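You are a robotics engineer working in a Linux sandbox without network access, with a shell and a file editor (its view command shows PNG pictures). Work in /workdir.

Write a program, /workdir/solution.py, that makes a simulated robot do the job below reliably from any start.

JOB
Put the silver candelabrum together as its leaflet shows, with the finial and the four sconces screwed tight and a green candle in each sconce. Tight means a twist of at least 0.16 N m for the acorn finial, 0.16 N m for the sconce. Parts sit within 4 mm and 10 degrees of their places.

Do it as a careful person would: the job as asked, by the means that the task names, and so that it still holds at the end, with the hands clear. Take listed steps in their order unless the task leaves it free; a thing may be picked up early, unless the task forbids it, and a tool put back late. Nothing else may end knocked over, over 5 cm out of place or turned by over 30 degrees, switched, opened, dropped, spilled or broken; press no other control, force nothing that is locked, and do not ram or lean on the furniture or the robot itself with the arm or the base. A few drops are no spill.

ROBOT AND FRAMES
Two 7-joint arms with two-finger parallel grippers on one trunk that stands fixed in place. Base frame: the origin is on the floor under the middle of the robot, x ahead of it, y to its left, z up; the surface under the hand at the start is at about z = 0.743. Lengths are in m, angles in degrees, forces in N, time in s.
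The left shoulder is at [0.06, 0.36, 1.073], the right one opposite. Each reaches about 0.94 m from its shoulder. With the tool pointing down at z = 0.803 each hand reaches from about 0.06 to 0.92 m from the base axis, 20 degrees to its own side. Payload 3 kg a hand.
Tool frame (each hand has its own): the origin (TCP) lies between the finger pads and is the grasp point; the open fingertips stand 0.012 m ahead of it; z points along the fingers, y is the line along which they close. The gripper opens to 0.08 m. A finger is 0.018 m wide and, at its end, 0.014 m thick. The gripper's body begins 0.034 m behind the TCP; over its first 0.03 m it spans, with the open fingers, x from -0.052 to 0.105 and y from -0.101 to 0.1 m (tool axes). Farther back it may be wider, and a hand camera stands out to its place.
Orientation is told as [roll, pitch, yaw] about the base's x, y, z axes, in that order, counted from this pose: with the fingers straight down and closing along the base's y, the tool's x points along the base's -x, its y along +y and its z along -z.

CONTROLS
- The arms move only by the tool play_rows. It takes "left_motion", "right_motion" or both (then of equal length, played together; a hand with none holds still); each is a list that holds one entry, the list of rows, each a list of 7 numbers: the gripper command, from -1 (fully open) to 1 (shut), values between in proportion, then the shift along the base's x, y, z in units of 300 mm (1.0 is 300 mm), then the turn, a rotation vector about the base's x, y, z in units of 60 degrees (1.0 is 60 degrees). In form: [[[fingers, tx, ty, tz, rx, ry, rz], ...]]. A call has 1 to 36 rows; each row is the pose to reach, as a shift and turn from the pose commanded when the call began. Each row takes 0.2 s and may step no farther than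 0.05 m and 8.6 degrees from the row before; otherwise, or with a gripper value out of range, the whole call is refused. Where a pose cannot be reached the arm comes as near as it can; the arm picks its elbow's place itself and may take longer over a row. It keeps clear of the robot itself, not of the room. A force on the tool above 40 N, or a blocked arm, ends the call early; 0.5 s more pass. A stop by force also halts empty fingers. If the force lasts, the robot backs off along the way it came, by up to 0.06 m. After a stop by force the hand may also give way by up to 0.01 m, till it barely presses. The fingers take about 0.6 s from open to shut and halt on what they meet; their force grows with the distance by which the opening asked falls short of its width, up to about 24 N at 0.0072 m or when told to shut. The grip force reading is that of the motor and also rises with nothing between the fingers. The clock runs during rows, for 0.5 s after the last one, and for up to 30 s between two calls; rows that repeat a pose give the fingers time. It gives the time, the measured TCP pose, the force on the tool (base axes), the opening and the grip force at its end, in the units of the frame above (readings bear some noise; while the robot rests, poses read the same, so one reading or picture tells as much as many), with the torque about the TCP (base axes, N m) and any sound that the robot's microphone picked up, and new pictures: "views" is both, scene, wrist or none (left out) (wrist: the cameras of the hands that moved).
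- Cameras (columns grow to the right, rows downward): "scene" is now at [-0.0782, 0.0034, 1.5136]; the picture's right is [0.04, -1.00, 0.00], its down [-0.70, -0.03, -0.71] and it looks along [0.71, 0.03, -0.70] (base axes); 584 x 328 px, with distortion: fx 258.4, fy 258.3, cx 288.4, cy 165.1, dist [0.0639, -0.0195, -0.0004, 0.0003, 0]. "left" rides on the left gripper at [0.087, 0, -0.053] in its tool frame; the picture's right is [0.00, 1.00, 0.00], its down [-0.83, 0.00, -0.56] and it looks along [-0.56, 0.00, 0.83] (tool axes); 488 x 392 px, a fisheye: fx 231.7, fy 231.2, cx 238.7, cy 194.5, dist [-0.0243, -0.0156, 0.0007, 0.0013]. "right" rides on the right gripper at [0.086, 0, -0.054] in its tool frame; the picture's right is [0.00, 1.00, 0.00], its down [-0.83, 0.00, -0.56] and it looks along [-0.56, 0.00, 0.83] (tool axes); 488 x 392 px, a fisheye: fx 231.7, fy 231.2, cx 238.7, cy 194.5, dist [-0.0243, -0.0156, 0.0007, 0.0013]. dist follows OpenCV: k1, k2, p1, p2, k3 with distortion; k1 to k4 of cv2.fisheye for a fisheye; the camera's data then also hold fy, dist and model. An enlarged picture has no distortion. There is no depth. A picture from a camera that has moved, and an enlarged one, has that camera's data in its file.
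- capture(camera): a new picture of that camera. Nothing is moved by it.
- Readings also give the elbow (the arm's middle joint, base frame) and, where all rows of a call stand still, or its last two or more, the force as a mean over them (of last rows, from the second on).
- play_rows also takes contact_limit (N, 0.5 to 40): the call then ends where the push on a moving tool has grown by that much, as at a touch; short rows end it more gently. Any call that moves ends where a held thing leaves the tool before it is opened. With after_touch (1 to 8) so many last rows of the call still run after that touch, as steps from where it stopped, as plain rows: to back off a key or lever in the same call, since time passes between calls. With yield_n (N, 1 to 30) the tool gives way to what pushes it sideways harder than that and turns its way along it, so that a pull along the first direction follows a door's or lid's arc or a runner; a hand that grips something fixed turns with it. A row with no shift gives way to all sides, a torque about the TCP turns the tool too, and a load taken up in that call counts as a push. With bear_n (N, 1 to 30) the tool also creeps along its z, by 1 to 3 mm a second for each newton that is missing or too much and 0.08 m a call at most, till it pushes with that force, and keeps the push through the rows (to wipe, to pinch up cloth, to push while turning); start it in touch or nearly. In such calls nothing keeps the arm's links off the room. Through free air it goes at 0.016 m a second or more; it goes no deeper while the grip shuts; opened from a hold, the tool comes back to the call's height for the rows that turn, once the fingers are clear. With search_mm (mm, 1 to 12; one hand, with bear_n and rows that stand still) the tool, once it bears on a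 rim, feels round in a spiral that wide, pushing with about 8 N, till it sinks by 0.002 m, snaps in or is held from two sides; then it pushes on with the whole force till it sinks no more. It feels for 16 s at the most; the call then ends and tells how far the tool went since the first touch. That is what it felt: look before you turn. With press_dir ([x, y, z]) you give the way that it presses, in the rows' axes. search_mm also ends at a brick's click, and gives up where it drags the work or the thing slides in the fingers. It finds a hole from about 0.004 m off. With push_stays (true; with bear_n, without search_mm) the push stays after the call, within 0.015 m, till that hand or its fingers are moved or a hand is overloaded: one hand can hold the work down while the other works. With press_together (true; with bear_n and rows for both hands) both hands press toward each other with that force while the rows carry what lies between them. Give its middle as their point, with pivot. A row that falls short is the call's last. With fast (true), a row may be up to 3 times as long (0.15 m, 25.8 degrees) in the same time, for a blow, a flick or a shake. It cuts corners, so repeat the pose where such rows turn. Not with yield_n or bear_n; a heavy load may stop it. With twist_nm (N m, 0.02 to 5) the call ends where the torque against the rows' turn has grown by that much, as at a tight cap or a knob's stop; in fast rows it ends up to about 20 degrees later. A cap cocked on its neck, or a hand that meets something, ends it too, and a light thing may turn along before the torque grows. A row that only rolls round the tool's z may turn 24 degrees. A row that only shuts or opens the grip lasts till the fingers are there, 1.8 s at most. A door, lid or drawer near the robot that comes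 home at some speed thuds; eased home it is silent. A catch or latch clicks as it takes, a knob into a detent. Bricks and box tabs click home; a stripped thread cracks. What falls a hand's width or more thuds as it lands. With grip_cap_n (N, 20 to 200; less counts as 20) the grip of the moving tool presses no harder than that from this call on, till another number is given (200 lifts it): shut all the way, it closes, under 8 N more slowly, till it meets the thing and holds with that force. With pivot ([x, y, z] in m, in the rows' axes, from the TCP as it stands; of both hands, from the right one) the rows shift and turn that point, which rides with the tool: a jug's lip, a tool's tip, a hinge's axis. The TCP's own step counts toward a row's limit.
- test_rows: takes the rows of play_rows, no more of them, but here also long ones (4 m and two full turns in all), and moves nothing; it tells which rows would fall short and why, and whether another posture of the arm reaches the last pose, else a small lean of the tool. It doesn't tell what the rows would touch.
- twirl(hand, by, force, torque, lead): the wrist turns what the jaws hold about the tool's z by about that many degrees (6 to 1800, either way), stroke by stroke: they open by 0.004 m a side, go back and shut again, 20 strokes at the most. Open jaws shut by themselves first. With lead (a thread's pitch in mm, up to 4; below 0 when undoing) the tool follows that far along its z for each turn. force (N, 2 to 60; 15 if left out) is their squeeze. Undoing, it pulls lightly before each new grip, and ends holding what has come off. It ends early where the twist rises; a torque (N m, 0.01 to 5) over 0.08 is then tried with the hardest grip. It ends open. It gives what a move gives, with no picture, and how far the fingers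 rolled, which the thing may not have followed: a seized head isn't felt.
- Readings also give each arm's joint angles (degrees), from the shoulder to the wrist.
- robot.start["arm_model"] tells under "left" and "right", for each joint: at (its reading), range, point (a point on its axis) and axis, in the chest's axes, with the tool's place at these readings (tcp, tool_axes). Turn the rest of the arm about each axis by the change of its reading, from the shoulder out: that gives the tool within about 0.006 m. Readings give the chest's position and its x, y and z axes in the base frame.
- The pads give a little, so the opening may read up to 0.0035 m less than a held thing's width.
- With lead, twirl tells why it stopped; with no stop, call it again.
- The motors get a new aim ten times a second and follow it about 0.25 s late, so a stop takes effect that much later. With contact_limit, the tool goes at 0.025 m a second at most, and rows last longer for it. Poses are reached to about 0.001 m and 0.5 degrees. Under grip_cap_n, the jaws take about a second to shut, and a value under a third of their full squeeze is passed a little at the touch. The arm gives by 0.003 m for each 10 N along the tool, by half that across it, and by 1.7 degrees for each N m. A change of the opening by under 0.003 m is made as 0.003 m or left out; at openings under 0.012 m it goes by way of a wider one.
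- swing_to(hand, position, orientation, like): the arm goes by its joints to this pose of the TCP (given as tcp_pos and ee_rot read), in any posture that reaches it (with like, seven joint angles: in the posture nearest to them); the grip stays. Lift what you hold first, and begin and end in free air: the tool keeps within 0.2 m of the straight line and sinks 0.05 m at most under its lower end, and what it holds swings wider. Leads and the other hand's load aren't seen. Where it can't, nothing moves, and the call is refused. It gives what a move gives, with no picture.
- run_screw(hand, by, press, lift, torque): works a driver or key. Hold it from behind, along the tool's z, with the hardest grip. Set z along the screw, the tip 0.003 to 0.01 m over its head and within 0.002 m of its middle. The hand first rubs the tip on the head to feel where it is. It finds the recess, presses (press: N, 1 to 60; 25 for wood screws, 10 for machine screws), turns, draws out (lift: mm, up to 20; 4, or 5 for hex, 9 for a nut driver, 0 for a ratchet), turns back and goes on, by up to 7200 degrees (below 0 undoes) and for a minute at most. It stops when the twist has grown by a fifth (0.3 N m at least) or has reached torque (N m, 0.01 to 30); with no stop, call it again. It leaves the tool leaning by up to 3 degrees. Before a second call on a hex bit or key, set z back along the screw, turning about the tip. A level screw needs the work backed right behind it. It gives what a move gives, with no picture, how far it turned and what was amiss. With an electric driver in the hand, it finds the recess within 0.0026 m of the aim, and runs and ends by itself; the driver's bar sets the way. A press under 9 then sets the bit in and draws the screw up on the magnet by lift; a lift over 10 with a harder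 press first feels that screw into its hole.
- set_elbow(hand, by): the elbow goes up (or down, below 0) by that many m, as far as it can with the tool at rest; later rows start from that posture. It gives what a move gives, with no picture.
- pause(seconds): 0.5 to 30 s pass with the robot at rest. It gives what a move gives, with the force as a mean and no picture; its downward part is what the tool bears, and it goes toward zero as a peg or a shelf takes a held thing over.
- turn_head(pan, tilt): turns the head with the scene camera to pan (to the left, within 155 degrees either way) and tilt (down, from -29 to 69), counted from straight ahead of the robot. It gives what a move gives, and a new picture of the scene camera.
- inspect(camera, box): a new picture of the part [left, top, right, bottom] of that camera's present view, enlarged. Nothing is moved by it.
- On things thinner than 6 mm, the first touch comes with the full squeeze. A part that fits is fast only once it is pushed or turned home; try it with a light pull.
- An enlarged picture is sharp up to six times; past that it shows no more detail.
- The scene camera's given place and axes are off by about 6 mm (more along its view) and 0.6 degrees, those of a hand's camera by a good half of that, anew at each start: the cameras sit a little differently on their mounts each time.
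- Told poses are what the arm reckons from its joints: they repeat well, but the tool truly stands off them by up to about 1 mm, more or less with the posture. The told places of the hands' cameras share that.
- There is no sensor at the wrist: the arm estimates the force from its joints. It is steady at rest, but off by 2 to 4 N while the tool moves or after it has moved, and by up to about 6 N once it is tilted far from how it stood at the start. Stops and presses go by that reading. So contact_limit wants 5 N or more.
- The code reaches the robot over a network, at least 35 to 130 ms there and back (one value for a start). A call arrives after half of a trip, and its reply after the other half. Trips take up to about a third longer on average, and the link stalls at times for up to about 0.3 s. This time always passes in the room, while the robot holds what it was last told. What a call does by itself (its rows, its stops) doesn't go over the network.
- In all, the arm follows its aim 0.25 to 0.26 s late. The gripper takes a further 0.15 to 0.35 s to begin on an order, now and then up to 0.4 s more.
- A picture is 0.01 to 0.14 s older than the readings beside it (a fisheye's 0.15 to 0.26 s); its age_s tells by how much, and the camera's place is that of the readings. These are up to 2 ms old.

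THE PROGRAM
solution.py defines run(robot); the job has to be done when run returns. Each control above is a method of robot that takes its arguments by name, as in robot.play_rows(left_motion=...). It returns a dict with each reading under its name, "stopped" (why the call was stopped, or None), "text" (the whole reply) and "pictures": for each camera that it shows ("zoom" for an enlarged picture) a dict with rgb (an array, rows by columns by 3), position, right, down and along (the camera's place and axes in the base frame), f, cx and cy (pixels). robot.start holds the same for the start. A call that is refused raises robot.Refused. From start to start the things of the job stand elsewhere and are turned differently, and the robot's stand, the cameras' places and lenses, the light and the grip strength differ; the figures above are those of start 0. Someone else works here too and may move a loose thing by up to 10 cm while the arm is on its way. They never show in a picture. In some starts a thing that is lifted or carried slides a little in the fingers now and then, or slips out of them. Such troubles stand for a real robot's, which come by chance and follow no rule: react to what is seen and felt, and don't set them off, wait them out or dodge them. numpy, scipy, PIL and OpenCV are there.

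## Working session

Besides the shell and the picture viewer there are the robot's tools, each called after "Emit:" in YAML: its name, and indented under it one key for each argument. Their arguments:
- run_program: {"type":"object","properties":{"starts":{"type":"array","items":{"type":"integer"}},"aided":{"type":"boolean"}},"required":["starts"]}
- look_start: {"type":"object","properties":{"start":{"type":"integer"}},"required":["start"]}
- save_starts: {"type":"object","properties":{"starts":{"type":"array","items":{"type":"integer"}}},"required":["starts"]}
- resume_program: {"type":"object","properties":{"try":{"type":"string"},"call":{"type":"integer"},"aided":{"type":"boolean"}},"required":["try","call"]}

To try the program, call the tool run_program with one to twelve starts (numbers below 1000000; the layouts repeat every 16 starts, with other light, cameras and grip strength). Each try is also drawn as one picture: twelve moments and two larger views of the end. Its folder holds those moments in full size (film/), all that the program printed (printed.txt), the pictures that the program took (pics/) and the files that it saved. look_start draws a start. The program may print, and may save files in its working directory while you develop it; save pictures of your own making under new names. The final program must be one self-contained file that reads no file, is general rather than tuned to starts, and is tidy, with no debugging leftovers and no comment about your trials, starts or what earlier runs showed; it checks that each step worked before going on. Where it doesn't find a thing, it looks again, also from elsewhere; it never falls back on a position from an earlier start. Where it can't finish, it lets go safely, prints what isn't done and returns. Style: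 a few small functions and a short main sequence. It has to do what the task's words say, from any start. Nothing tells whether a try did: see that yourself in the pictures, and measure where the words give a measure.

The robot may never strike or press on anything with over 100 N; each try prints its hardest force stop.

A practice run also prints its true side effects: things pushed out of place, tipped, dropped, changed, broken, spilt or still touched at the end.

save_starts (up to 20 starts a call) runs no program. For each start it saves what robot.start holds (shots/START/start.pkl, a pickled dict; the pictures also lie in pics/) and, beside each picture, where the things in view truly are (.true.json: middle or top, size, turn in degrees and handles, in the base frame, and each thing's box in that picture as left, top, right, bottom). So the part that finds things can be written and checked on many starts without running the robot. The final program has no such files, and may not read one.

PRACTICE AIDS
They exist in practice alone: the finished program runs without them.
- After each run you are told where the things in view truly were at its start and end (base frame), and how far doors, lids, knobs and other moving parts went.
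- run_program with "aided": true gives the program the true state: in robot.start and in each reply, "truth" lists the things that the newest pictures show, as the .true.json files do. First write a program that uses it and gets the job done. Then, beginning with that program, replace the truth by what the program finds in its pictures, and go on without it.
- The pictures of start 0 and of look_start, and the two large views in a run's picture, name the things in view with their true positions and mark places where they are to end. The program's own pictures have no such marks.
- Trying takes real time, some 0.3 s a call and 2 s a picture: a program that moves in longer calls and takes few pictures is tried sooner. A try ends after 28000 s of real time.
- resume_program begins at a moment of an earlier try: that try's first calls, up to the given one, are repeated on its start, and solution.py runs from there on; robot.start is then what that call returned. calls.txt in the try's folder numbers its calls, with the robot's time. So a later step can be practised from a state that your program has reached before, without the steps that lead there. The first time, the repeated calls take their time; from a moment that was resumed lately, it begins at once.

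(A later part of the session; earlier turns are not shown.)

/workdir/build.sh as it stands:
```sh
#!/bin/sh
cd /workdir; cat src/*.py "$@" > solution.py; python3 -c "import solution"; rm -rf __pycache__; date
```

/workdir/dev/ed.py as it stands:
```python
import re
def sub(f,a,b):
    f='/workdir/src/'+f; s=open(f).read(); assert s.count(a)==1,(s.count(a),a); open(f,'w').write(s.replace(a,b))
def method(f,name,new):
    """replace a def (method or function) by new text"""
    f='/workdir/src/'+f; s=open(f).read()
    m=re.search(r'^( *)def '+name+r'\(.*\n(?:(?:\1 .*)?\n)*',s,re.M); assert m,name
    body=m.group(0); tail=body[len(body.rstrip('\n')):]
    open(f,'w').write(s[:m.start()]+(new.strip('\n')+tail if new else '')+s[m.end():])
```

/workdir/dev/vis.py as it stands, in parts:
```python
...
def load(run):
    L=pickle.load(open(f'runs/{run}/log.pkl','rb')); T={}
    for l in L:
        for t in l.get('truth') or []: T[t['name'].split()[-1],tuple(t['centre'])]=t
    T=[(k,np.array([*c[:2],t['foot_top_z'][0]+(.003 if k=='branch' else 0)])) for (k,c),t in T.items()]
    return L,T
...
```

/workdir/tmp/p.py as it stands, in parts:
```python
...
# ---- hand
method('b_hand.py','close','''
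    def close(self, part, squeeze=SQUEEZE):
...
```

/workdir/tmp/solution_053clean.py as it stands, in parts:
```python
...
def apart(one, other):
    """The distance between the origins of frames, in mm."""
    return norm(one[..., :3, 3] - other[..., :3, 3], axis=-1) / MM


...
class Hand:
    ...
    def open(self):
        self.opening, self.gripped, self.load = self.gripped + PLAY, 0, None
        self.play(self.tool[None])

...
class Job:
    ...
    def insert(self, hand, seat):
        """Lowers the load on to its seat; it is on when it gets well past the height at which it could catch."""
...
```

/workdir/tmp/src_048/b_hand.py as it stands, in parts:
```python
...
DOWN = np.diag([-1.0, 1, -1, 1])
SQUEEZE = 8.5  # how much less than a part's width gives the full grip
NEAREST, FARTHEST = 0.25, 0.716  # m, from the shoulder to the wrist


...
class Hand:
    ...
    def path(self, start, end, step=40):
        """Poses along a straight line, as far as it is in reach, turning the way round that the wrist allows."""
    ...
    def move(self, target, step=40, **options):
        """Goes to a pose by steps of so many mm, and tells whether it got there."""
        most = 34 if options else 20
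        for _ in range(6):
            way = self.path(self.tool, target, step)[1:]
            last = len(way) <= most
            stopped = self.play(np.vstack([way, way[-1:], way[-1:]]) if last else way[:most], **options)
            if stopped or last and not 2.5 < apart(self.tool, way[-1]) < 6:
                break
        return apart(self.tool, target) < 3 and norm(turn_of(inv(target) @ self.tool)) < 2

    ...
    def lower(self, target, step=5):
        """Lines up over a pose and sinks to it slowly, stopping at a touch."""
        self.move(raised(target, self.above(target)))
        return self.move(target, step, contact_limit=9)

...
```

Emit:
resume_program:
  try: "053_start52011"
  call: 311
  aided: true

```text
start 52011: the program ran to its end; ended at 605 s after 4 calls; force stops 0; side effects: cdl pan3 is still touched; picture: runs/054_start52011/film.png
truly, at the start (base frame, m): candelabrum foot middle [0.776, -0.011, 0.815], turned -101.0 degrees; baluster stem middle [0.589, 0.034, 0.779], turned -73.0 degrees; four-armed branch middle [0.837, 0.168, 0.766], turned -99.0 degrees; drip pan middle [0.635, -0.05, 0.749], turned -96.0 degrees; green candle middle [0.64, -0.275, 0.799], turned -95.0 degrees; drip pan middle [0.688, -0.132, 0.749], turned -84.0 degrees; green candle middle [0.7, -0.281, 0.799], turned -95.0 degrees; drip pan middle [0.775, -0.132, 0.749], turned -130.0 degrees; green candle middle [0.76, -0.287, 0.799], turned -95.0 degrees; drip pan middle [0.895, -0.104, 0.749], turned -73.0 degrees; green candle middle [0.819, -0.292, 0.799], turned -95.0 degrees; acorn finial middle [0.716, 0.107, 0.763], turned -102.0 degrees; sconce middle [0.547, -0.175, 0.763], turned -93.0 degrees; sconce middle [0.676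, -0.194, 0.763], turned -71.0 degrees; sconce middle [0.762, -0.211, 0.763], turned -117.0 degrees; sconce middle [0.858, -0.213, 0.763], turned -113.0 degrees
truly, at the end (base frame, m): candelabrum foot middle [0.594, -0.556, 0.815], turned -144.0 degrees; drip pan middle [0.678, -0.571, 0.885], turned -114.0 degrees; green candle middle [0.64, -0.275, 0.799], turned -95.0 degrees; drip pan middle [0.579, -0.64, 0.885], turned 169.0 degrees; green candle middle [0.7, -0.281, 0.799], turned -95.0 degrees; drip pan middle [0.866, -0.044, 0.751], turned -74.0 degrees; sconce middle [0.547, -0.175, 0.763], turned -93.0 degrees; sconce middle [0.676, -0.194, 0.763], turned -71.0 degrees; sconce middle [0.762, -0.211, 0.763], turned -117.0 degrees; sconce middle [0.858, -0.213, 0.763], turned -113.0 degrees; candelabrum leaflet middle [1.073, -0.032, 0.877], turned -103.0 degrees; candle block middle [0.73, -0.284, 0.757], turned -95.0 degrees; purple arm middle [0.847, -0.527, 0.79], turned -6.0 degrees
[0.8958, -0.1044, 0.7661] [0.0, 0.5, 11.1] [0.35, 0.54, -0.04] [5.6, 82.7, 22.1, 44.9, -27.7, 20.8, -177.4]
time_s: 604.4
left_tcp_pos: [0.3896, 0.4996, 1.1032]
left_ee_rot: [-0.2, 0.1, -0.2]
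left_ft_force: [-0.5, -1.2, 1.9]
left_mean force: [-0.46, -1.28, 1.87]
left_moment: [0.21, 0.02, -0.03]
left_grip_width: 0.041
left_grip_force: 0.0
left_joint angles: [-6.0, -36.7, -14.8, 147.4, -9.3, 68.9, -14.7]
left_elbow: [-0.067, 0.3679, 1.374]
right_tcp_pos: [0.8959, -0.1043, 0.7661]
right_ee_rot: [-0.8, 35.3, -157.8]
right_ft_force: [0.0, 0.4, 11.5]
right_mean force: [0.06, 0.61, 11.19]
right_moment: [0.37, 0.54, -0.05]
right_grip_width: 0.062
right_grip_force: 0.0
right_joint angles: [5.6, 82.7, 22.1, 44.9, -27.7, 20.8, -177.4]
right_elbow: [0.379, -0.2969, 1.037]
chest position: [-0.0004, -0.0001, 1.073]
chest axes: [[1.0, 0.0, 0.0003], [0.0, 1.0, 0.0], [-0.0003, 0.0, 1.0]]
head pan, tilt: [-4.7, 43.6]
candelabrum foot [0.594, -0.556, 0.815] 0
baluster stem [0.593, -0.556, 0.809] 0
four-armed branch [0.593, -0.556, 0.866] 0
drip pan [0.678, -0.571, 0.885] 0
green candle [0.64, -0.275, 0.799] 0
drip pan [0.579, -0.64, 0.885] 0
green candle [0.7, -0.281, 0.799] 0
drip pan [0.51, -0.543, 0.885] 0
green candle [0.76, -0.287, 0.799] 0
drip pan [0.866, -0.044, 0.751] 6
green candle [0.819, -0.292, 0.799] 0
acorn finial [0.594, -0.556, 0.893] 0
sconce [0.547, -0.175, 0.763] 0
sconce [0.676, -0.194, 0.763] 0
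sconce [0.762, -0.211, 0.763] 0
sconce [0.858, -0.213, 0.763] 0
```

```bash
cd /workdir && ./build.sh && md5sum solution.py && ls runs | tail -2 && ls runs/$(ls runs | tail -1)/pics
```

```text
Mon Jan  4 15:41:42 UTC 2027
93f9f1a3361504f6657cc3ce885e3b73  solution.py
053_start52011
054_start52011
356_right.json
356_right.png
357_scene.json
357_scene.png
358_left.json
358_left.png
```

```bash
cd /workdir && python3 - <<'E'
from PIL import Image
a=Image.open('runs/054_start52011/pics/356_right.png').convert('RGB'); b=Image.open('runs/054_start52011/pics/357_scene.png').convert('RGB')
a=a.resize((732,588)); b=b.crop((200,80,420,230)).resize((862,588),Image.LANCZOS)
c=Image.new('RGB',(1594,588)); c.paste(a,(0,0)); c.paste(b,(732,0)); c.save('tmp/v.png')
E
```

```text
(no output)
```

View /workdir/tmp/v.png

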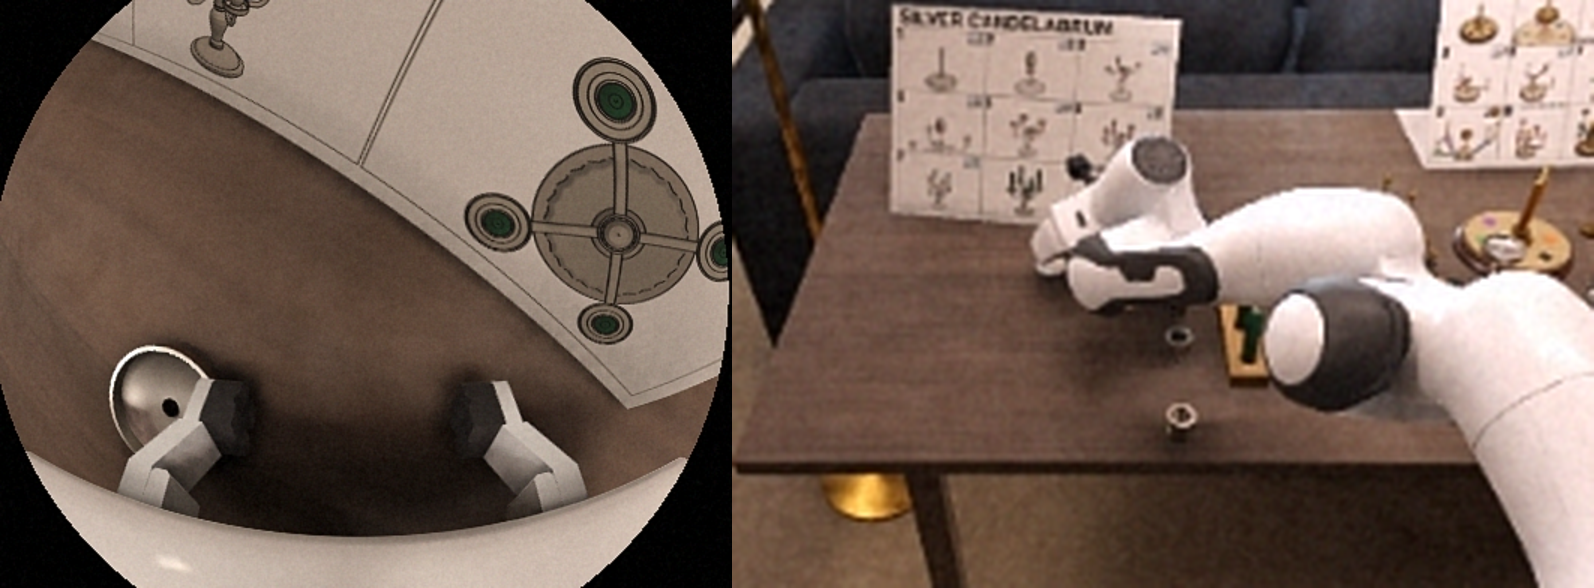

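```bash
cd /workdir && ls runs | cut -c1-3 | uniq -c | tr '\n' ' '; python3 - <<'E'
import pickle,glob,re,numpy as np
from numpy.linalg import norm
out=[];tot=0
for f in sorted(glob.glob('runs/*/log.pkl')):
    d=f[:-8]
    try: J={int(l.split()[0]):l for l in open(d+'/joints.txt')}
    except FileNotFoundError: continue
    L=[l for l in pickle.load(open(f,'rb')) if l['name']=='play']
    def F(n):
        if n not in J: return None
        return eval(re.findall(r'\[[^\]]*,[^\]]*\]',J[n])[-1])
    for a,b in zip(L,L[1:]):
        tot+=1
        e=(a['got']-a['target'])[:3,3]*1e3
        if not a['stop'] and 2.5<norm(e)<6 and np.allclose(a['target'],b['target'],atol=2e-4) and b['n']==a['n']+1:
            out.append((d[5:],a['n'],e.round(1).tolist(),a['k'],F(a['n']-1),F(a['n']),F(b['n']),round(norm((b['got']-b['target'])[:3,3]*1e3),1),b['stop'][30:80]))
print(tot,len(out))
for o in out[-45:]: print(*o)
E
```

```text
      1 002       1 003       1 004       1 005       1 006       1 007       1 008       1 009       3 010       1 011       5 012       1 013       2 014       2 015       6 016       1 017       1 018       1 019       3 020       3 021       1 022       1 023       1 024       6 025       4 026       1 027      10 028       6 029       8 030       4 031       4 032       6 033       8 034      10 035       8 041      10 042      10 043      12 044       1 045       1 046      12 047      12 048       1 049       1 050       1 051       1 052       6 053       1 054 60520 223
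047_start404 74 [0.3, -0.3, 3.4] {'contact_limit': 9} [2.4, 1.4, -4.0] [-0.4, 2.9, 2.3] [-0.1, 1.4, -4.6] 3.3  the force on the tool changed by as much as was a
047_start404 619 [-2.3, -1.5, 1.0] {} [-0.7, 0.1, -1.2] [-1.2, 0.4, -2.0] [-1.2, 0.7, -1.5] 0.7 
047_start405 448 [-1.1, 2.8, -1.0] {} [1.2, 0.5, 0.0] [1.4, -1.0, -1.9] [0.1, 0.3, 1.1] 0.3 
047_start405 506 [2.4, 3.4, 1.3] {} [1.2, -0.2, 1.8] [0.0, 0.4, 0.8] [0.6, -0.6, 0.9] 0.7 
047_start405 606 [1.1, -3.7, 1.0] {} [0.0, -0.2, 0.9] [0.8, 0.7, 0.7] [-0.4, -0.7, 1.2] 0.9 
047_start406 140 [-1.0, -0.3, -3.0] {} [0.8, 1.0, 0.9] [0.9, 0.7, -1.0] [0.4, 0.4, -1.6] 0.4 
047_start406 182 [0.7, -0.2, 3.3] {'contact_limit': 9} [0.4, 1.5, -0.3] [-0.1, 1.0, 6.7] [-2.6, 1.5, 12.7] 3.4 
047_start406 183 [0.7, -0.2, 3.3] {'contact_limit': 9} [-0.1, 1.0, 6.7] [-2.6, 1.5, 12.7] [-1.8, 2.1, 17.7] 3.3 
047_start406 184 [0.7, -0.3, 3.2] {'contact_limit': 9} [-2.6, 1.5, 12.7] [-1.8, 2.1, 17.7] [-1.4, 0.4, 24.6] 3.3 
047_start406 185 [0.8, -0.2, 3.2] {'contact_limit': 9} [-1.8, 2.1, 17.7] [-1.4, 0.4, 24.6] [-0.5, 0.7, 29.8] 3.2 
047_start406 186 [0.7, -0.2, 3.1] {'contact_limit': 9} [-1.4, 0.4, 24.6] [-0.5, 0.7, 29.8] [-3.4, 0.9, 35.8] 3.2 
047_start407 417 [-0.1, 2.5, -1.7] {} [4.0, -1.4, 0.1] [3.2, -2.5, 0.4] [2.3, -2.2, 0.8] 0.5 
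047_start415 93 [2.7, 0.1, 1.6] {} [-3.9, -0.6, -2.3] [2.7, 1.0, -0.6] [5.8, 1.4, 0.5] 2.0 
047_start415 98 [-2.0, 0.6, -1.6] {} [0.2, 0.1, -0.1] [0.6, 0.2, -0.4] [0.5, 0.3, -0.8] 0.6 
047_start415 227 [0.6, -0.1, 3.7] {'contact_limit': 9} [0.0, -0.5, 0.1] [-3.5, 0.9, 9.8] [-2.5, 1.0, 12.5] 3.8 
047_start415 228 [0.8, -0.2, 3.7] {'contact_limit': 9} [-3.5, 0.9, 9.8] [-2.5, 1.0, 12.5] [-3.2, 0.5, 18.7] 3.7 
047_start415 229 [0.8, -0.2, 3.6] {'contact_limit': 9} [-2.5, 1.0, 12.5] [-3.2, 0.5, 18.7] [-2.4, 0.8, 22.8] 2.6 
047_start415 230 [1.1, -0.5, 2.3] {'contact_limit': 9} [-3.2, 0.5, 18.7] [-2.4, 0.8, 22.8] [-2.8, -0.1, 25.6] 2.6 
047_start415 231 [1.2, -0.5, 2.2] {'contact_limit': 9} [-2.4, 0.8, 22.8] [-2.8, -0.1, 25.6] [0.3, -1.7, 28.0] 2.6 
047_start415 876 [-2.2, -2.1, 0.9] {} [0.0, -0.4, -0.7] [1.8, -0.6, 0.6] [0.9, -0.8, 0.7] 0.6 
047_start420 436 [1.5, 2.5, 0.7] {} [-0.7, 0.9, 0.3] [0.1, 0.9, 1.0] [-0.4, 2.6, 0.4] 0.7 
047_start420 507 [2.4, 2.2, -0.7] {} [-0.1, 1.1, 1.3] [-0.1, 1.6, 0.1] [0.5, 1.3, -0.1] 0.5 
047_start420 665 [-1.4, -2.1, -0.2] {} [-0.9, 1.9, -0.6] [-0.8, 1.7, 0.0] [-1.2, 1.6, 0.3] 0.5 
047_start421 71 [0.3, 0.1, 2.6] {'contact_limit': 9} [2.3, -1.4, -0.2] [-1.2, -0.6, 4.8] [-1.6, -1.2, 11.4] 2.7 
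047_start421 72 [0.4, 0.0, 2.7] {'contact_limit': 9} [-1.2, -0.6, 4.8] [-1.6, -1.2, 11.4] [-4.1, 0.0, 16.2] 2.6 
047_start421 73 [0.1, -0.2, 2.6] {'contact_limit': 9} [-1.6, -1.2, 11.4] [-4.1, 0.0, 16.2] [-6.2, -0.8, 23.0] 2.6 
047_start421 74 [0.3, 0.0, 2.6] {'contact_limit': 9} [-4.1, 0.0, 16.2] [-6.2, -0.8, 23.0] [-7.3, -0.5, 29.6] 2.6 
047_start421 75 [0.5, 0.1, 2.6] {'contact_limit': 9} [-6.2, -0.8, 23.0] [-7.3, -0.5, 29.6] [-9.3, -0.1, 34.4] 2.7 
047_start421 543 [1.8, 3.1, 0.6] {} [-1.5, -0.6, 0.2] [-0.7, -0.5, -0.6] [-0.7, -0.1, -0.5] 0.2 
047_start421 755 [-2.3, -2.4, -0.6] {} [-1.4, 0.1, 0.3] [-2.0, -0.1, 1.2] [-1.2, -0.3, 0.7] 0.4 
053_start373 384 [-2.1, 1.8, 0.3] {} [1.2, 0.7, -0.1] [0.3, 0.5, -0.8] [0.5, 0.9, -1.1] 0.8 
053_start373 442 [-3.0, 3.1, -0.8] {} [0.5, 1.5, -2.1] [-0.4, 1.2, -1.9] [1.5, 0.5, -2.0] 0.4 
053_start405 454 [-1.7, 3.5, 0.7] {} [0.5, -0.2, 0.1] [0.1, -1.2, -1.0] [-0.3, 0.5, 0.6] 1.1 
053_start405 513 [2.2, 2.7, 1.0] {} [0.5, 0.2, 1.7] [-0.8, -0.3, 1.0] [0.6, -0.4, 1.4] 0.9 
053_start420 125 [0.4, -0.1, 3.2] {'contact_limit': 9} [-0.7, 1.4, -1.5] [-0.8, 1.2, 3.4] [-2.6, 1.8, 9.7] 3.2 
053_start420 126 [0.4, -0.1, 3.2] {'contact_limit': 9} [-0.8, 1.2, 3.4] [-2.6, 1.8, 9.7] [-4.6, 0.8, 15.7] 3.2 
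053_start420 127 [0.6, -0.1, 3.1] {'contact_limit': 9} [-2.6, 1.8, 9.7] [-4.6, 0.8, 15.7] [-3.2, 0.9, 19.2] 2.2 
053_start420 460 [-0.7, 2.4, -1.5] {} [0.4, 1.5, 1.7] [-1.2, 0.5, -0.2] [-0.3, 2.5, -0.1] 0.3 
053_start420 522 [1.4, 3.0, -0.6] {} [-0.5, 1.4, 0.9] [-1.1, 1.6, 0.8] [-0.7, 1.2, 0.6] 0.7 
053_start420 664 [-1.9, -2.2, 0.9] {} [-0.4, 0.2, -0.2] [-1.5, 0.1, 0.5] [-0.9, 0.2, 1.9] 0.3 
053_start52004 664 [-1.7, 4.7, -0.3] {} [1.0, -0.5, 0.7] [1.1, -1.3, 0.2] [1.2, -1.1, 0.4] 0.7 
053_start52004 950 [-0.3, -0.1, -3.7] {} [-0.1, 0.8, -1.1] [0.6, -1.3, -1.8] [-0.6, -1.0, -1.0] 1.1 
053_start52004 960 [-0.5, 0.1, -2.5] {} [0.8, -2.1, -0.2] [0.4, -0.3, 0.0] [-0.1, -0.9, -0.6] 0.8 
053_start52011 311 [1.0, -0.4, 5.2] {'contact_limit': 9} [1.6, 0.9, 4.8] [0.0, 0.5, 11.1] [-1.0, 2.5, 3.0] 2.1  the force on the tool passed its limit at 70 N (t
053_start52011 391 [-0.3, 0.4, 4.2] {'contact_limit': 9} [0.3, 1.0, 0.8] [-1.7, 2.5, 8.6] [-0.3, 2.2, 1.3] 0.9  the force on the tool changed by as much as was a
```

```bash
cd /workdir && grep -h -o "passed its limit at [0-9]* N" -r runs/*/trace.txt | sort | uniq -c; grep -l "passed its limit" runs/*/trace.txt | tr '\n' ' '; ls runs/*/trace.txt | wc -l
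```

```text
      6 passed its limit at 40 N
      1 passed its limit at 43 N
      1 passed its limit at 44 N
      1 passed its limit at 46 N
      1 passed its limit at 47 N
      1 passed its limit at 48 N
      1 passed its limit at 49 N
      1 passed its limit at 59 N
      1 passed its limit at 60 N
      1 passed its limit at 62 N
      1 passed its limit at 64 N
      1 passed its limit at 70 N
      1 passed its limit at 75 N
runs/031_start108/trace.txt runs/031_start115/trace.txt runs/033_start10/trace.txt runs/033_start108/trace.txt runs/034_start108/trace.txt runs/035_start223/trace.txt runs/042_start300/trace.txt runs/042_start305/trace.txt runs/042_start389/trace.txt runs/043_start306/trace.txt runs/047_start420/trace.txt runs/053_start52011/trace.txt 133
```

```bash
cd /workdir && cat > dev/retries.py <<'E'
import pickle,glob,re,sys,numpy as np
from numpy.linalg import norm
for f in sorted(glob.glob(f'runs/{sys.argv[1]}/log.pkl')):
    d=f[:-8]
    try: J={int(l.split()[0]):l for l in open(d+'/joints.txt')}
    except FileNotFoundError: continue
    T=[(int(l[1:].split()[0]),l.split('] ',1)[1].strip()) for l in open(d+'/trace.txt') if l[0]=='[']
    L=[l for l in pickle.load(open(f,'rb')) if l['name']=='play']
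    F=lambda n:eval(re.findall(r'\[[^\]]*,[^\]]*\]',J[n])[-1])[2]
    groups=[]
    for a,b in zip(L,L[1:]):
        e=(a['got']-a['target'])[:3,3]*1e3
        if a['k'].get('contact_limit') and not a['stop'] and 2.5<norm(e)<6 and np.allclose(a['target'],b['target'],atol=2e-4) and b['n']==a['n']+1:
            if groups and groups[-1][-1] is a: groups[-1].append(b)
            else: groups.append([a,b])
    for g in groups:
        n=g[0]['n']
        prev=[t for m,t in T if m<n and t[:4] in('PICK','SPOT','INSE','SEAT','SURV') or m<n and t[0]=='#'][-1]
        nxt=[t[:50] for m,t in T if m>=g[-1]['n'] and t[:4] in('INSE','MISH','SEAT','SEAR')][:2]
        print(d[5:],n,'|',prev[:18],'|',F(n-1),' '.join(f"{(l['got']-l['target'])[2,3]*1e3:.1f}/{F(l['n']):.0f}{'*'*bool(l['stop'])}" for l in g),'|',' ; '.join(nxt))
E
python3 dev/retries.py '0[45]*' | cut -c1-230; grep -H "passed its limit" runs/0[45]*/trace.txt | cut -c1-140
```

```text
041_start223 96 | SPOT [0.606 0.145  | -2.1 4.1/3 4.0/-4* | INSERT branch [0.1 0.3 0.1] [-0.1, 1.4, -3.5] w 28 ; SEATED branch True 0.69
041_start326 792 | PICK right sconce  | 2.0 2.8/6 -2.6/3 -0.2/1 | INSERT sconce [-0.   0.7 -0.2] [0.7, 3.9, 4.6] w 3 ; SEATED sconce True 0.73
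042_start301 90 | #17 rod 0.58 d [-0 | -0.6 3.4/7 3.4/0* | INSERT stem [-23.7   8.8  11.6] [-1.3, -2.4, 0.0]  ; SEATED stem True 0.73
042_start302 559 | #56 pan 0.65 d [0. | 1.1 4.2/8 -0.1/-1* | INSERT sconce [-1.1 -0.5 -0.1] [-2.8, 1.3, -1.0] w ; SEATED sconce True 0.70
042_start305 121 | #21 square 0.75 d  | -1.0 3.9/6 3.9/12 2.6/2* | INSERT branch [ 0.4 -0.1  2.6] [-0.4, 2.0, 1.8] w  ; SEATED branch True 0.67
042_start390 274 | #35 stud 0.75 d [- | 0.0 3.0/6 2.7/11 2.2/-0* | INSERT pan [ 0.3 -0.6  2.2] [0.1, 0.0, -0.4] w 45. ; SEATED pan True 0.69
043_start306 95 | #17 rod 0.62 d [-0 | -0.2 3.1/6 3.1/13 3.0/19 3.0/27 2.2/2* | INSERT stem [-24.4   3.7  10.4] [-1.3, 0.3, 2.5] w ; SEATED stem True 0.72
043_start306 124 | SPOT [0.692 0.095  | -3.8 2.5/3 2.5/9 2.5/12 2.4/18 2.4/21 2.3/23 | INSERT branch [0.1 0.1 0.1] [0.9, 0.6, -3.0] w 28. ; SEATED branch True 0.71
043_start312 223 | #34 hub 0.78 d [0. | -0.9 2.7/4 2.6/9 2.6/15 2.5/18 2.1/22 | INSERT finial [ 0.3 -0.6  2.1] [-8.2, -1.0, 21.7]  ; MISHAP the fingers missed the finial
043_start314 43 | SPOT [ 0.602 -0.56 | -10.4 3.9/-3 3.8/-8* | INSERT stem [-23.2   8.4   9.2] [-3.1, 3.0, 3.1] w ; SEATED stem True 0.69
043_start315 168 | #25 hub 0.77 d [-0 | -1.4 3.8/6 -0.2/-3* | INSERT finial [ 0.4  1.8 -0.2] [-0.5, 2.6, -3.4] w ; SEATED finial True 0.13
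047_start400 169 | #29 square 0.81 d  | -3.6 3.4/4 3.3/10 3.1/15 2.1/18 | INSERT branch [1.  0.1 2.1] [-2.4, 0.4, 18.3] w 28 ; SEATED branch True 0.61
047_start400 482 | #64 pan 0.68 d [-0 | 0.6 4.9/8 -0.5/2* | INSERT sconce [-0.5 -0.7 -0.5] [-1.2, -3.3, 2.1] w ; SEATED sconce True 0.71
047_start401 598 | #54 pan 0.60 d [0. | -0.8 4.0/6 -0.6/5 | INSERT sconce [ 0.2  0.7 -0.6] [-3.1, 2.2, 5.4] w  ; SEATED sconce True 0.76
047_start403 210 | #33 hub 0.76 d [ 0 | 1.2 3.2/8 -0.3/2* | INSERT finial [ 0.2  0.4 -0.3] [1.0, -0.4, 1.8] w  ; SEATED finial True 0.12
047_start403 333 | #39 stud 0.81 d [- | -0.2 3.3/7 3.2/12 3.1/17 2.9/22 3.0/27 3.0/32 | INSERT pan [-1.3  0.4  2.9] [3.0, -2.5, 3.1] w 45. ; SEATED pan True 0.70
047_start404 74 | #16 rod 0.53 d [-0 | -4.0 3.4/2 3.3/-5* | INSERT stem [-23.2   7.3  11. ] [-2.5, 2.9, 1.3] w ; SEATED stem True 0.70
047_start406 182 | #26 hub 0.74 d [0. | -0.3 3.3/7 3.3/13 3.2/18 3.2/25 3.1/30 3.1/36 | SEARCH ['the right tool went since the first touch ; INSERT finial [-0.2  0.5  3. ] [1.8, 2.5, 6.9] w 2
047_start415 227 | SPOT [ 0.738 -0.64 | 0.1 3.7/10 3.7/12 3.6/19 2.3/23 2.2/26 2.2/28 | SEATED finial False 0.70 ; INSERT finial [-0.   1.   0.4] [-0.1, 3.2, 1.3] w 
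047_start421 71 | #16 rod 0.62 d [ 0 | -0.2 2.6/5 2.7/11 2.6/16 2.6/23 2.6/30 2.6/34 | INSERT stem [-23.7   5.8  10.8] [-9.3, -0.1, 34.4] ; SEATED stem True 0.75
053_start420 125 | #21 square 0.74 d  | -1.5 3.2/3 3.2/10 3.1/16 2.2/19 | INSERT branch [ 0.6 -0.1  2.2] [-3.2, 0.9, 19.2] w ; SEATED branch True 0.67
053_start52011 311 | PICK right pan [ 0 | 4.8 5.2/11 -1.8/3* | MISHAP the fingers missed the pan ; SEATED pan False 0.11 0.11
053_start52011 391 | #49 pan 0.43 d [0. | 0.8 4.2/9 -0.7/1* | INSERT sconce [ 0.6  0.1 -0.7] [-0.3, 2.2, 1.3] w  ; SEATED sconce True 0.74
runs/042_start300/trace.txt:[546 1092s]   STOP play_rows stopped in row 1 (right hand): the force on the tool passed its limit at 40 N (the 
runs/042_start305/trace.txt:[72 166s]   STOP play_rows stopped in row 2 (right hand): the force on the tool passed its limit at 40 N (the re
runs/042_start389/trace.txt:[37 89s]   STOP play_rows stopped in row 4 (left hand): the force on the tool passed its limit at 59 N (the read
runs/043_start306/trace.txt:[99 210s]   STOP play_rows stopped in row 3 (right hand): the force on the tool passed its limit at 40 N (the re
runs/047_start420/trace.txt:[217 445s]   STOP play_rows stopped in row 1 (right hand): the force on the tool passed its limit at 40 N (the r
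runs/053_start52011/trace.txt:[312 604s]   STOP play_rows stopped in row 3 (right hand): the force on the tool passed its limit at 70 N (the
```

```bash
cd /workdir && cp -r src tmp/src_053 && python3 - <<'E'
import sys; sys.path.insert(0,'dev')
from ed import sub
sub('b_hand.py',"""SQUEEZE = 8.5  # how much less than a part's width gives the full grip
""","""SQUEEZE = 8.5  # how much less than a part's width gives the full grip
TOUCH = 9  # N: a push that counts as a touch
""")
sub('b_hand.py','''        """Goes to a pose by steps of so many mm, and tells whether it got there."""''',
'''        """Goes to a pose by steps of so many mm, makes up a small miss in free air, and tells whether it got there."""''')
sub('b_hand.py',"if stopped or last and not 2.5 < apart(self.tool, way[-1]) < 6:","if stopped or last and (self.push > TOUCH or not 2.5 < apart(self.tool, way[-1]) < 6):")
sub('b_hand.py',"contact_limit=9)","contact_limit=TOUCH)")
E
cat src/*.py | awk 'length>120'; ./build.sh; python3 dev/lint.py; dev/ctx.sh 042_start389 30 45; awk '$1>=33 && $1<=39' runs/042_start389/joints.txt; dev/ctx.sh 042_start305 66 76;  ./build.sh dev/hooks.py
```

```text
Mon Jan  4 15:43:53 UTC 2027
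  nodoc require 3
  nodoc raised 2
  nodoc lies 2
  nodoc turn_of 2
  nodoc yaw_of 2
  nodoc bearing 2
  nodoc wrap 2
  nodoc outline 2
  nodoc middle_of 2
  nodoc edges_in 2
unused def run
  nodoc size 2
  nodoc gape 2
  nodoc __init__ 8
  nodoc pixels 3
  nodoc misfit 4
  nodoc __init__ 9
  nodoc open 3
  nodoc __init__ 9
  nodoc loose 2
  nodoc clearance 2
  nodoc __init__ 7
long mount 22
  nodoc missing 2
  nodoc effort 2
[30 77s]   #13 foot 0.66 d [0.4 1.  0. ] 0.0 err [-0.8  0.9  0.6] tilt 0
[30 77s] PICK left foot [0.477 0.628 0.843] y-3 t0
[36 88s] SPOT [0.489 0.652 0.73 ]
[37 89s]   STOP play_rows stopped in row 4 (left hand): the force on the tool passed its limit at 59 N (the readings are from after the stop); the commanded pose is now t
[37 89s] MISHAP the foot has slipped
[40 92s]   STOP play_rows stopped in row 2 (left hand): the force on the tool changed by as much as was asked; the commanded pose now lies on the row's line, as far along
[40 92s]   SHORT left [0.49  0.652 0.867] [-0.2 -0.2  4.2] [-0.1 -0.2  0. ] [-47.9, 14.6, 13.3, 133.6, -6.2, 32.5, -4.9]
[42 95s]   STOP play_rows stopped in row 3 (left hand): the force on the tool changed by as much as was asked; the commanded pose now lies on the row's line, as far along
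[42 95s]   SHORT left [0.49  0.652 0.843] [-0.2 -0.2 28.2] [-0.1 -0.2  0. ] [-47.8, 14.6, 13.2, 133.6, -6.1, 32.5, -4.9]
33 play_ l [0.477 0.628 0.849] [ 0  0 30] [-46  15  13 138  -8  28   3] [-0.5, 1.5, -1.4] 0.0259
34 play_ l [0.477 0.628 0.843] [ 0  0 30] [-47  16  13 138  -7  27   2] [1.1, 0.7, -1.7] 0.0259
35 play_ l [0.477 0.627 0.843] [ 0  0 30] [-46  16  13 138  -7  27   3] [-0.8, -1.8, -1.8] 0.0092
36 play_ l [0.477 0.628 0.868] [ 0  0 30] [-47  12  14 138  -5  31   1] [0.6, 0.1, -11.7] 0.0081
37 play_ l [0.49  0.651 0.873] [ 0  0 25] [-48  14  14 134  -6  32  -5] [1.1, 0.6, -1.5] 0.0122
38 pause r [ 0.389 -0.5    1.103] [0 0 0] [  1 -38 -21 147 -14  70 -11] [0.7, 0.5, 0.1] 0.0799
39 play_ l [0.49  0.652 0.871] [ 0  0 25] [-48  15  13 134  -6  32  -5] [1.4, -1.4, 4.3] 0.0056
[69 154s]   STOP play_rows stopped in row 13 (right hand): the force on the tool changed by as much as was asked; the commanded pose now lies on the row's line, as far al
[69 154s]   SHORT right [ 0.652 -0.455  0.859] [-0.  -0.1 54.9] [-0.   0.1 -0.3] [-1.1, 20.4, -8.4, 116.1, 4.4, 43.7, -1.6]
[71 165s]   SEARCH ['the right tool went since the first touch: [-0.0019, -0.0001, -0.0649]']
[72 166s]   STOP play_rows stopped in row 2 (right hand): the force on the tool passed its limit at 40 N (the readings are from after the stop); the commanded pose is now
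[72 166s]   SHORT right [ 0.65  -0.456  0.848] [ 0.9 -0.2  0.1] [ -0.5 -38.    0.1] [-2.1, 26.4, -7.0, 119.2, 6.7, 31.5, -3.0]
[73 168s]   STOP play_rows stopped in row 3 (right hand): the force on the tool changed by as much as was asked; the commanded pose now lies on the row's line, as far alo
[73 168s]   SHORT right [ 0.65  -0.456  0.817] [ 0.8 -0.1 31.7] [ -0.4 -36.1   0.1] [-2.0, 26.9, -7.2, 117.7, 6.3, 34.4, -2.6]
[74 170s] INSERT stem [-0.2 -0.4 31.7] [-3.8, 1.9, 7.5] w 36.0
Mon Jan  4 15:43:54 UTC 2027
```

Emit:
run_program:
  starts: [52011,406,421]
  aided: true

```text
start 52011: the program ran to its end; ended at 1431 s after 756 calls; force stops 0; side effects: none; picture: runs/055_start52011/film.png
truly, at the start (base frame, m): candelabrum foot middle [0.776, -0.011, 0.815], turned -101.0 degrees; baluster stem middle [0.589, 0.034, 0.779], turned -73.0 degrees; four-armed branch middle [0.837, 0.168, 0.766], turned -99.0 degrees; drip pan middle [0.635, -0.05, 0.749], turned -96.0 degrees; green candle middle [0.64, -0.275, 0.799], turned -95.0 degrees; drip pan middle [0.688, -0.132, 0.749], turned -84.0 degrees; green candle middle [0.7, -0.281, 0.799], turned -95.0 degrees; drip pan middle [0.775, -0.132, 0.749], turned -130.0 degrees; green candle middle [0.76, -0.287, 0.799], turned -95.0 degrees; drip pan middle [0.895, -0.104, 0.749], turned -73.0 degrees; green candle middle [0.819, -0.292, 0.799], turned -95.0 degrees; acorn finial middle [0.716, 0.107, 0.763], turned -102.0 degrees; sconce middle [0.547, -0.175, 0.763], turned -93.0 degrees; sconce middle [0.676, -0.194, 0.763], turned -71.0 degrees; sconce middle [0.762, -0.211, 0.763], turned -117.0 degrees; sconce middle [0.858, -0.213, 0.763], turned -113.0 degrees
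truly, at the end (base frame, m): candelabrum foot middle [0.591, -0.572, 0.815], turned -147.0 degrees; baluster stem middle [0.59, -0.572, 0.809], turned -139.0 degrees; four-armed branch middle [0.591, -0.573, 0.866], turned -146.0 degrees; drip pan middle [0.674, -0.59, 0.885], turned -122.0 degrees; green candle middle [0.607, -0.49, 0.948], turned -114.0 degrees; drip pan middle [0.575, -0.655, 0.885], turned 160.0 degrees; green candle middle [0.508, -0.556, 0.948], turned -129.0 degrees; drip pan middle [0.508, -0.555, 0.885], turned 122.0 degrees; green candle middle [0.575, -0.656, 0.948], turned -129.0 degrees; drip pan middle [0.608, -0.491, 0.885], turned -129.0 degrees; green candle middle [0.674, -0.59, 0.948], turned -77.0 degrees; acorn finial middle [0.591, -0.572, 0.893], turned 176.0 degrees; sconce middle [0.674, -0.59, 0.901], turned -146.0 degrees; sconce middle [0.574, -0.656, 0.901], turned -47.0 degrees; sconce middle [0.508, -0.556, 0.901], turned -79.0 degrees; sconce middle [0.608, -0.49, 0.901], turned -147.0 degrees
Setback: the fingers missed the pan
The candelabrum is complete.

start 406: the program ran to its end; ended at 1622 s after 826 calls; force stops 0; side effects: none; picture: runs/055_start406/film.png
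truly, at the start (base frame, m): candelabrum foot middle [0.734, 0.031, 0.813], turned -78.0 degrees; baluster stem middle [0.702, 0.193, 0.778], turned -98.0 degrees; four-armed branch middle [0.836, 0.225, 0.765], turned -80.0 degrees; drip pan middle [0.643, -0.099, 0.748], turned -66.0 degrees; green candle middle [0.645, -0.228, 0.798], turned -96.0 degrees; drip pan middle [0.716, -0.102, 0.748], turned -92.0 degrees; green candle middle [0.705, -0.235, 0.798], turned -96.0 degrees; drip pan middle [0.787, -0.102, 0.748], turned -84.0 degrees; green candle middle [0.764, -0.242, 0.798], turned -96.0 degrees; drip pan middle [0.873, -0.033, 0.748], turned -77.0 degrees; green candle middle [0.824, -0.249, 0.798], turned -96.0 degrees; acorn finial middle [0.647, 0.272, 0.762], turned -84.0 degrees; sconce middle [0.57, -0.102, 0.762], turned -75.0 degrees; sconce middle [0.685, -0.168, 0.762], turned -85.0 degrees; sconce middle [0.809, -0.168, 0.762], turned -95.0 degrees; sconce middle [0.92, -0.193, 0.762], turned -82.0 degrees
truly, at the end (base frame, m): candelabrum foot middle [0.62, -0.518, 0.813], turned -109.0 degrees; baluster stem middle [0.619, -0.517, 0.808], turned -176.0 degrees; four-armed branch middle [0.62, -0.517, 0.865], turned -109.0 degrees; drip pan middle [0.697, -0.481, 0.884], turned -56.0 degrees; green candle middle [0.657, -0.594, 0.947], turned -131.0 degrees; drip pan middle [0.657, -0.593, 0.884], turned -141.0 degrees; green candle middle [0.543, -0.555, 0.947], turned -129.0 degrees; drip pan middle [0.544, -0.554, 0.884], turned 175.0 degrees; green candle middle [0.583, -0.441, 0.947], turned -47.0 degrees; drip pan middle [0.583, -0.442, 0.884], turned -176.0 degrees; green candle middle [0.696, -0.481, 0.947], turned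 -115.0 degrees; acorn finial middle [0.62, -0.518, 0.892], turned -179.0 degrees; sconce middle [0.696, -0.481, 0.9], turned -131.0 degrees; sconce middle [0.543, -0.554, 0.9], turned -44.0 degrees; sconce middle [0.656, -0.594, 0.9], turned -49.0 degrees; sconce middle [0.583, -0.441, 0.9], turned -90.0 degrees
Setback: the foot does not stand where it was put
Setback: the candle does not go on
The candelabrum is complete.

start 421: the program ran to its end; ended at 1540 s after 810 calls; force stops 0; side effects: none; picture: runs/055_start421/film.png
truly, at the start (base frame, m): candelabrum foot middle [0.781, 0.106, 0.808], turned -93.0 degrees; baluster stem middle [0.623, 0.203, 0.773], turned -84.0 degrees; four-armed branch middle [0.786, 0.299, 0.76], turned -80.0 degrees; drip pan middle [0.639, -0.085, 0.743], turned -100.0 degrees; green candle middle [0.643, -0.182, 0.793], turned -83.0 degrees; drip pan middle [0.646, 0.068, 0.743], turned -54.0 degrees; green candle middle [0.703, -0.174, 0.793], turned -83.0 degrees; drip pan middle [0.722, -0.014, 0.743], turned -88.0 degrees; green candle middle [0.762, -0.166, 0.793], turned -83.0 degrees; drip pan middle [0.832, -0.031, 0.743], turned -121.0 degrees; green candle middle [0.822, -0.159, 0.793], turned -83.0 degrees; acorn finial middle [0.677, 0.253, 0.757], turned -85.0 degrees; sconce middle [0.573, -0.009, 0.757], turned -54.0 degrees; sconce middle [0.717, -0.096, 0.757], turned -94.0 degrees; sconce middle [0.814, -0.1, 0.757], turned -84.0 degrees; sconce middle [0.902, -0.115, 0.757], turned -87.0 degrees
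truly, at the end (base frame, m): candelabrum foot middle [0.666, -0.481, 0.808], turned -151.0 degrees; baluster stem middle [0.665, -0.481, 0.803], turned 170.0 degrees; four-armed branch middle [0.665, -0.481, 0.86], turned -151.0 degrees; drip pan middle [0.585, -0.457, 0.879], turned -88.0 degrees; green candle middle [0.747, -0.505, 0.942], turned -153.0 degrees; drip pan middle [0.747, -0.506, 0.879], turned -50.0 degrees; green candle middle [0.642, -0.563, 0.942], turned -152.0 degrees; drip pan middle [0.642, -0.563, 0.879], turned -60.0 degrees; green candle middle [0.69, -0.4, 0.942], turned -103.0 degrees; drip pan middle [0.689, -0.401, 0.879], turned 171.0 degrees; green candle middle [0.584, -0.458, 0.942], turned -100.0 degrees; acorn finial middle [0.666, -0.481, 0.887], turned -166.0 degrees; sconce middle [0.747, -0.505, 0.895], turned -150.0 degrees; sconce middle [0.641, -0.563, 0.895], turned -62.0 degrees; sconce middle [0.584, -0.457, 0.895], turned -177.0 degrees; sconce middle [0.689, -0.4, 0.895], turned -89.0 degrees
Setback: the fingers missed the stem
The candelabrum is complete.
```

```bash
cd /workdir && ./build.sh; md5sum solution.py; python3 dev/retries.py '055*' | cut -c1-230; grep -H "passed its limit\|MISHAP" runs/055*/trace.txt | cut -c1-140; python3 dev/past.py '055*'; tail -qn1 runs/055*/printed.txt
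```

```text
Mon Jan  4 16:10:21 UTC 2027
77c0e3db1d6d14f7d9812cf931718cbd  solution.py
055_start421 102 | #23 rod 0.50 d [ 0 | -0.9 3.4/5 3.4/2* | INSERT stem [-21.9  10.6  11.3] [-1.2, 0.9, 1.6] w ; SEATED stem True 0.73
runs/055_start406/trace.txt:[53 116s] MISHAP the foot does not stand where it was put
runs/055_start406/trace.txt:[753 1479s] MISHAP the candle does not go on
runs/055_start421/trace.txt:[57 121s] MISHAP the fingers missed the stem
runs/055_start52011/trace.txt:[339 664s] MISHAP the fingers missed the pan
055_start406  fi 21  sc 13  sc 11  sc 7  sc 6
055_start421  fi 17  sc 13  sc 10  sc 10  sc 8
055_start52011  fi 14  sc 11  sc 11  sc 9  sc 7
The candelabrum is complete.
The candelabrum is complete.
The candelabrum is complete.
```

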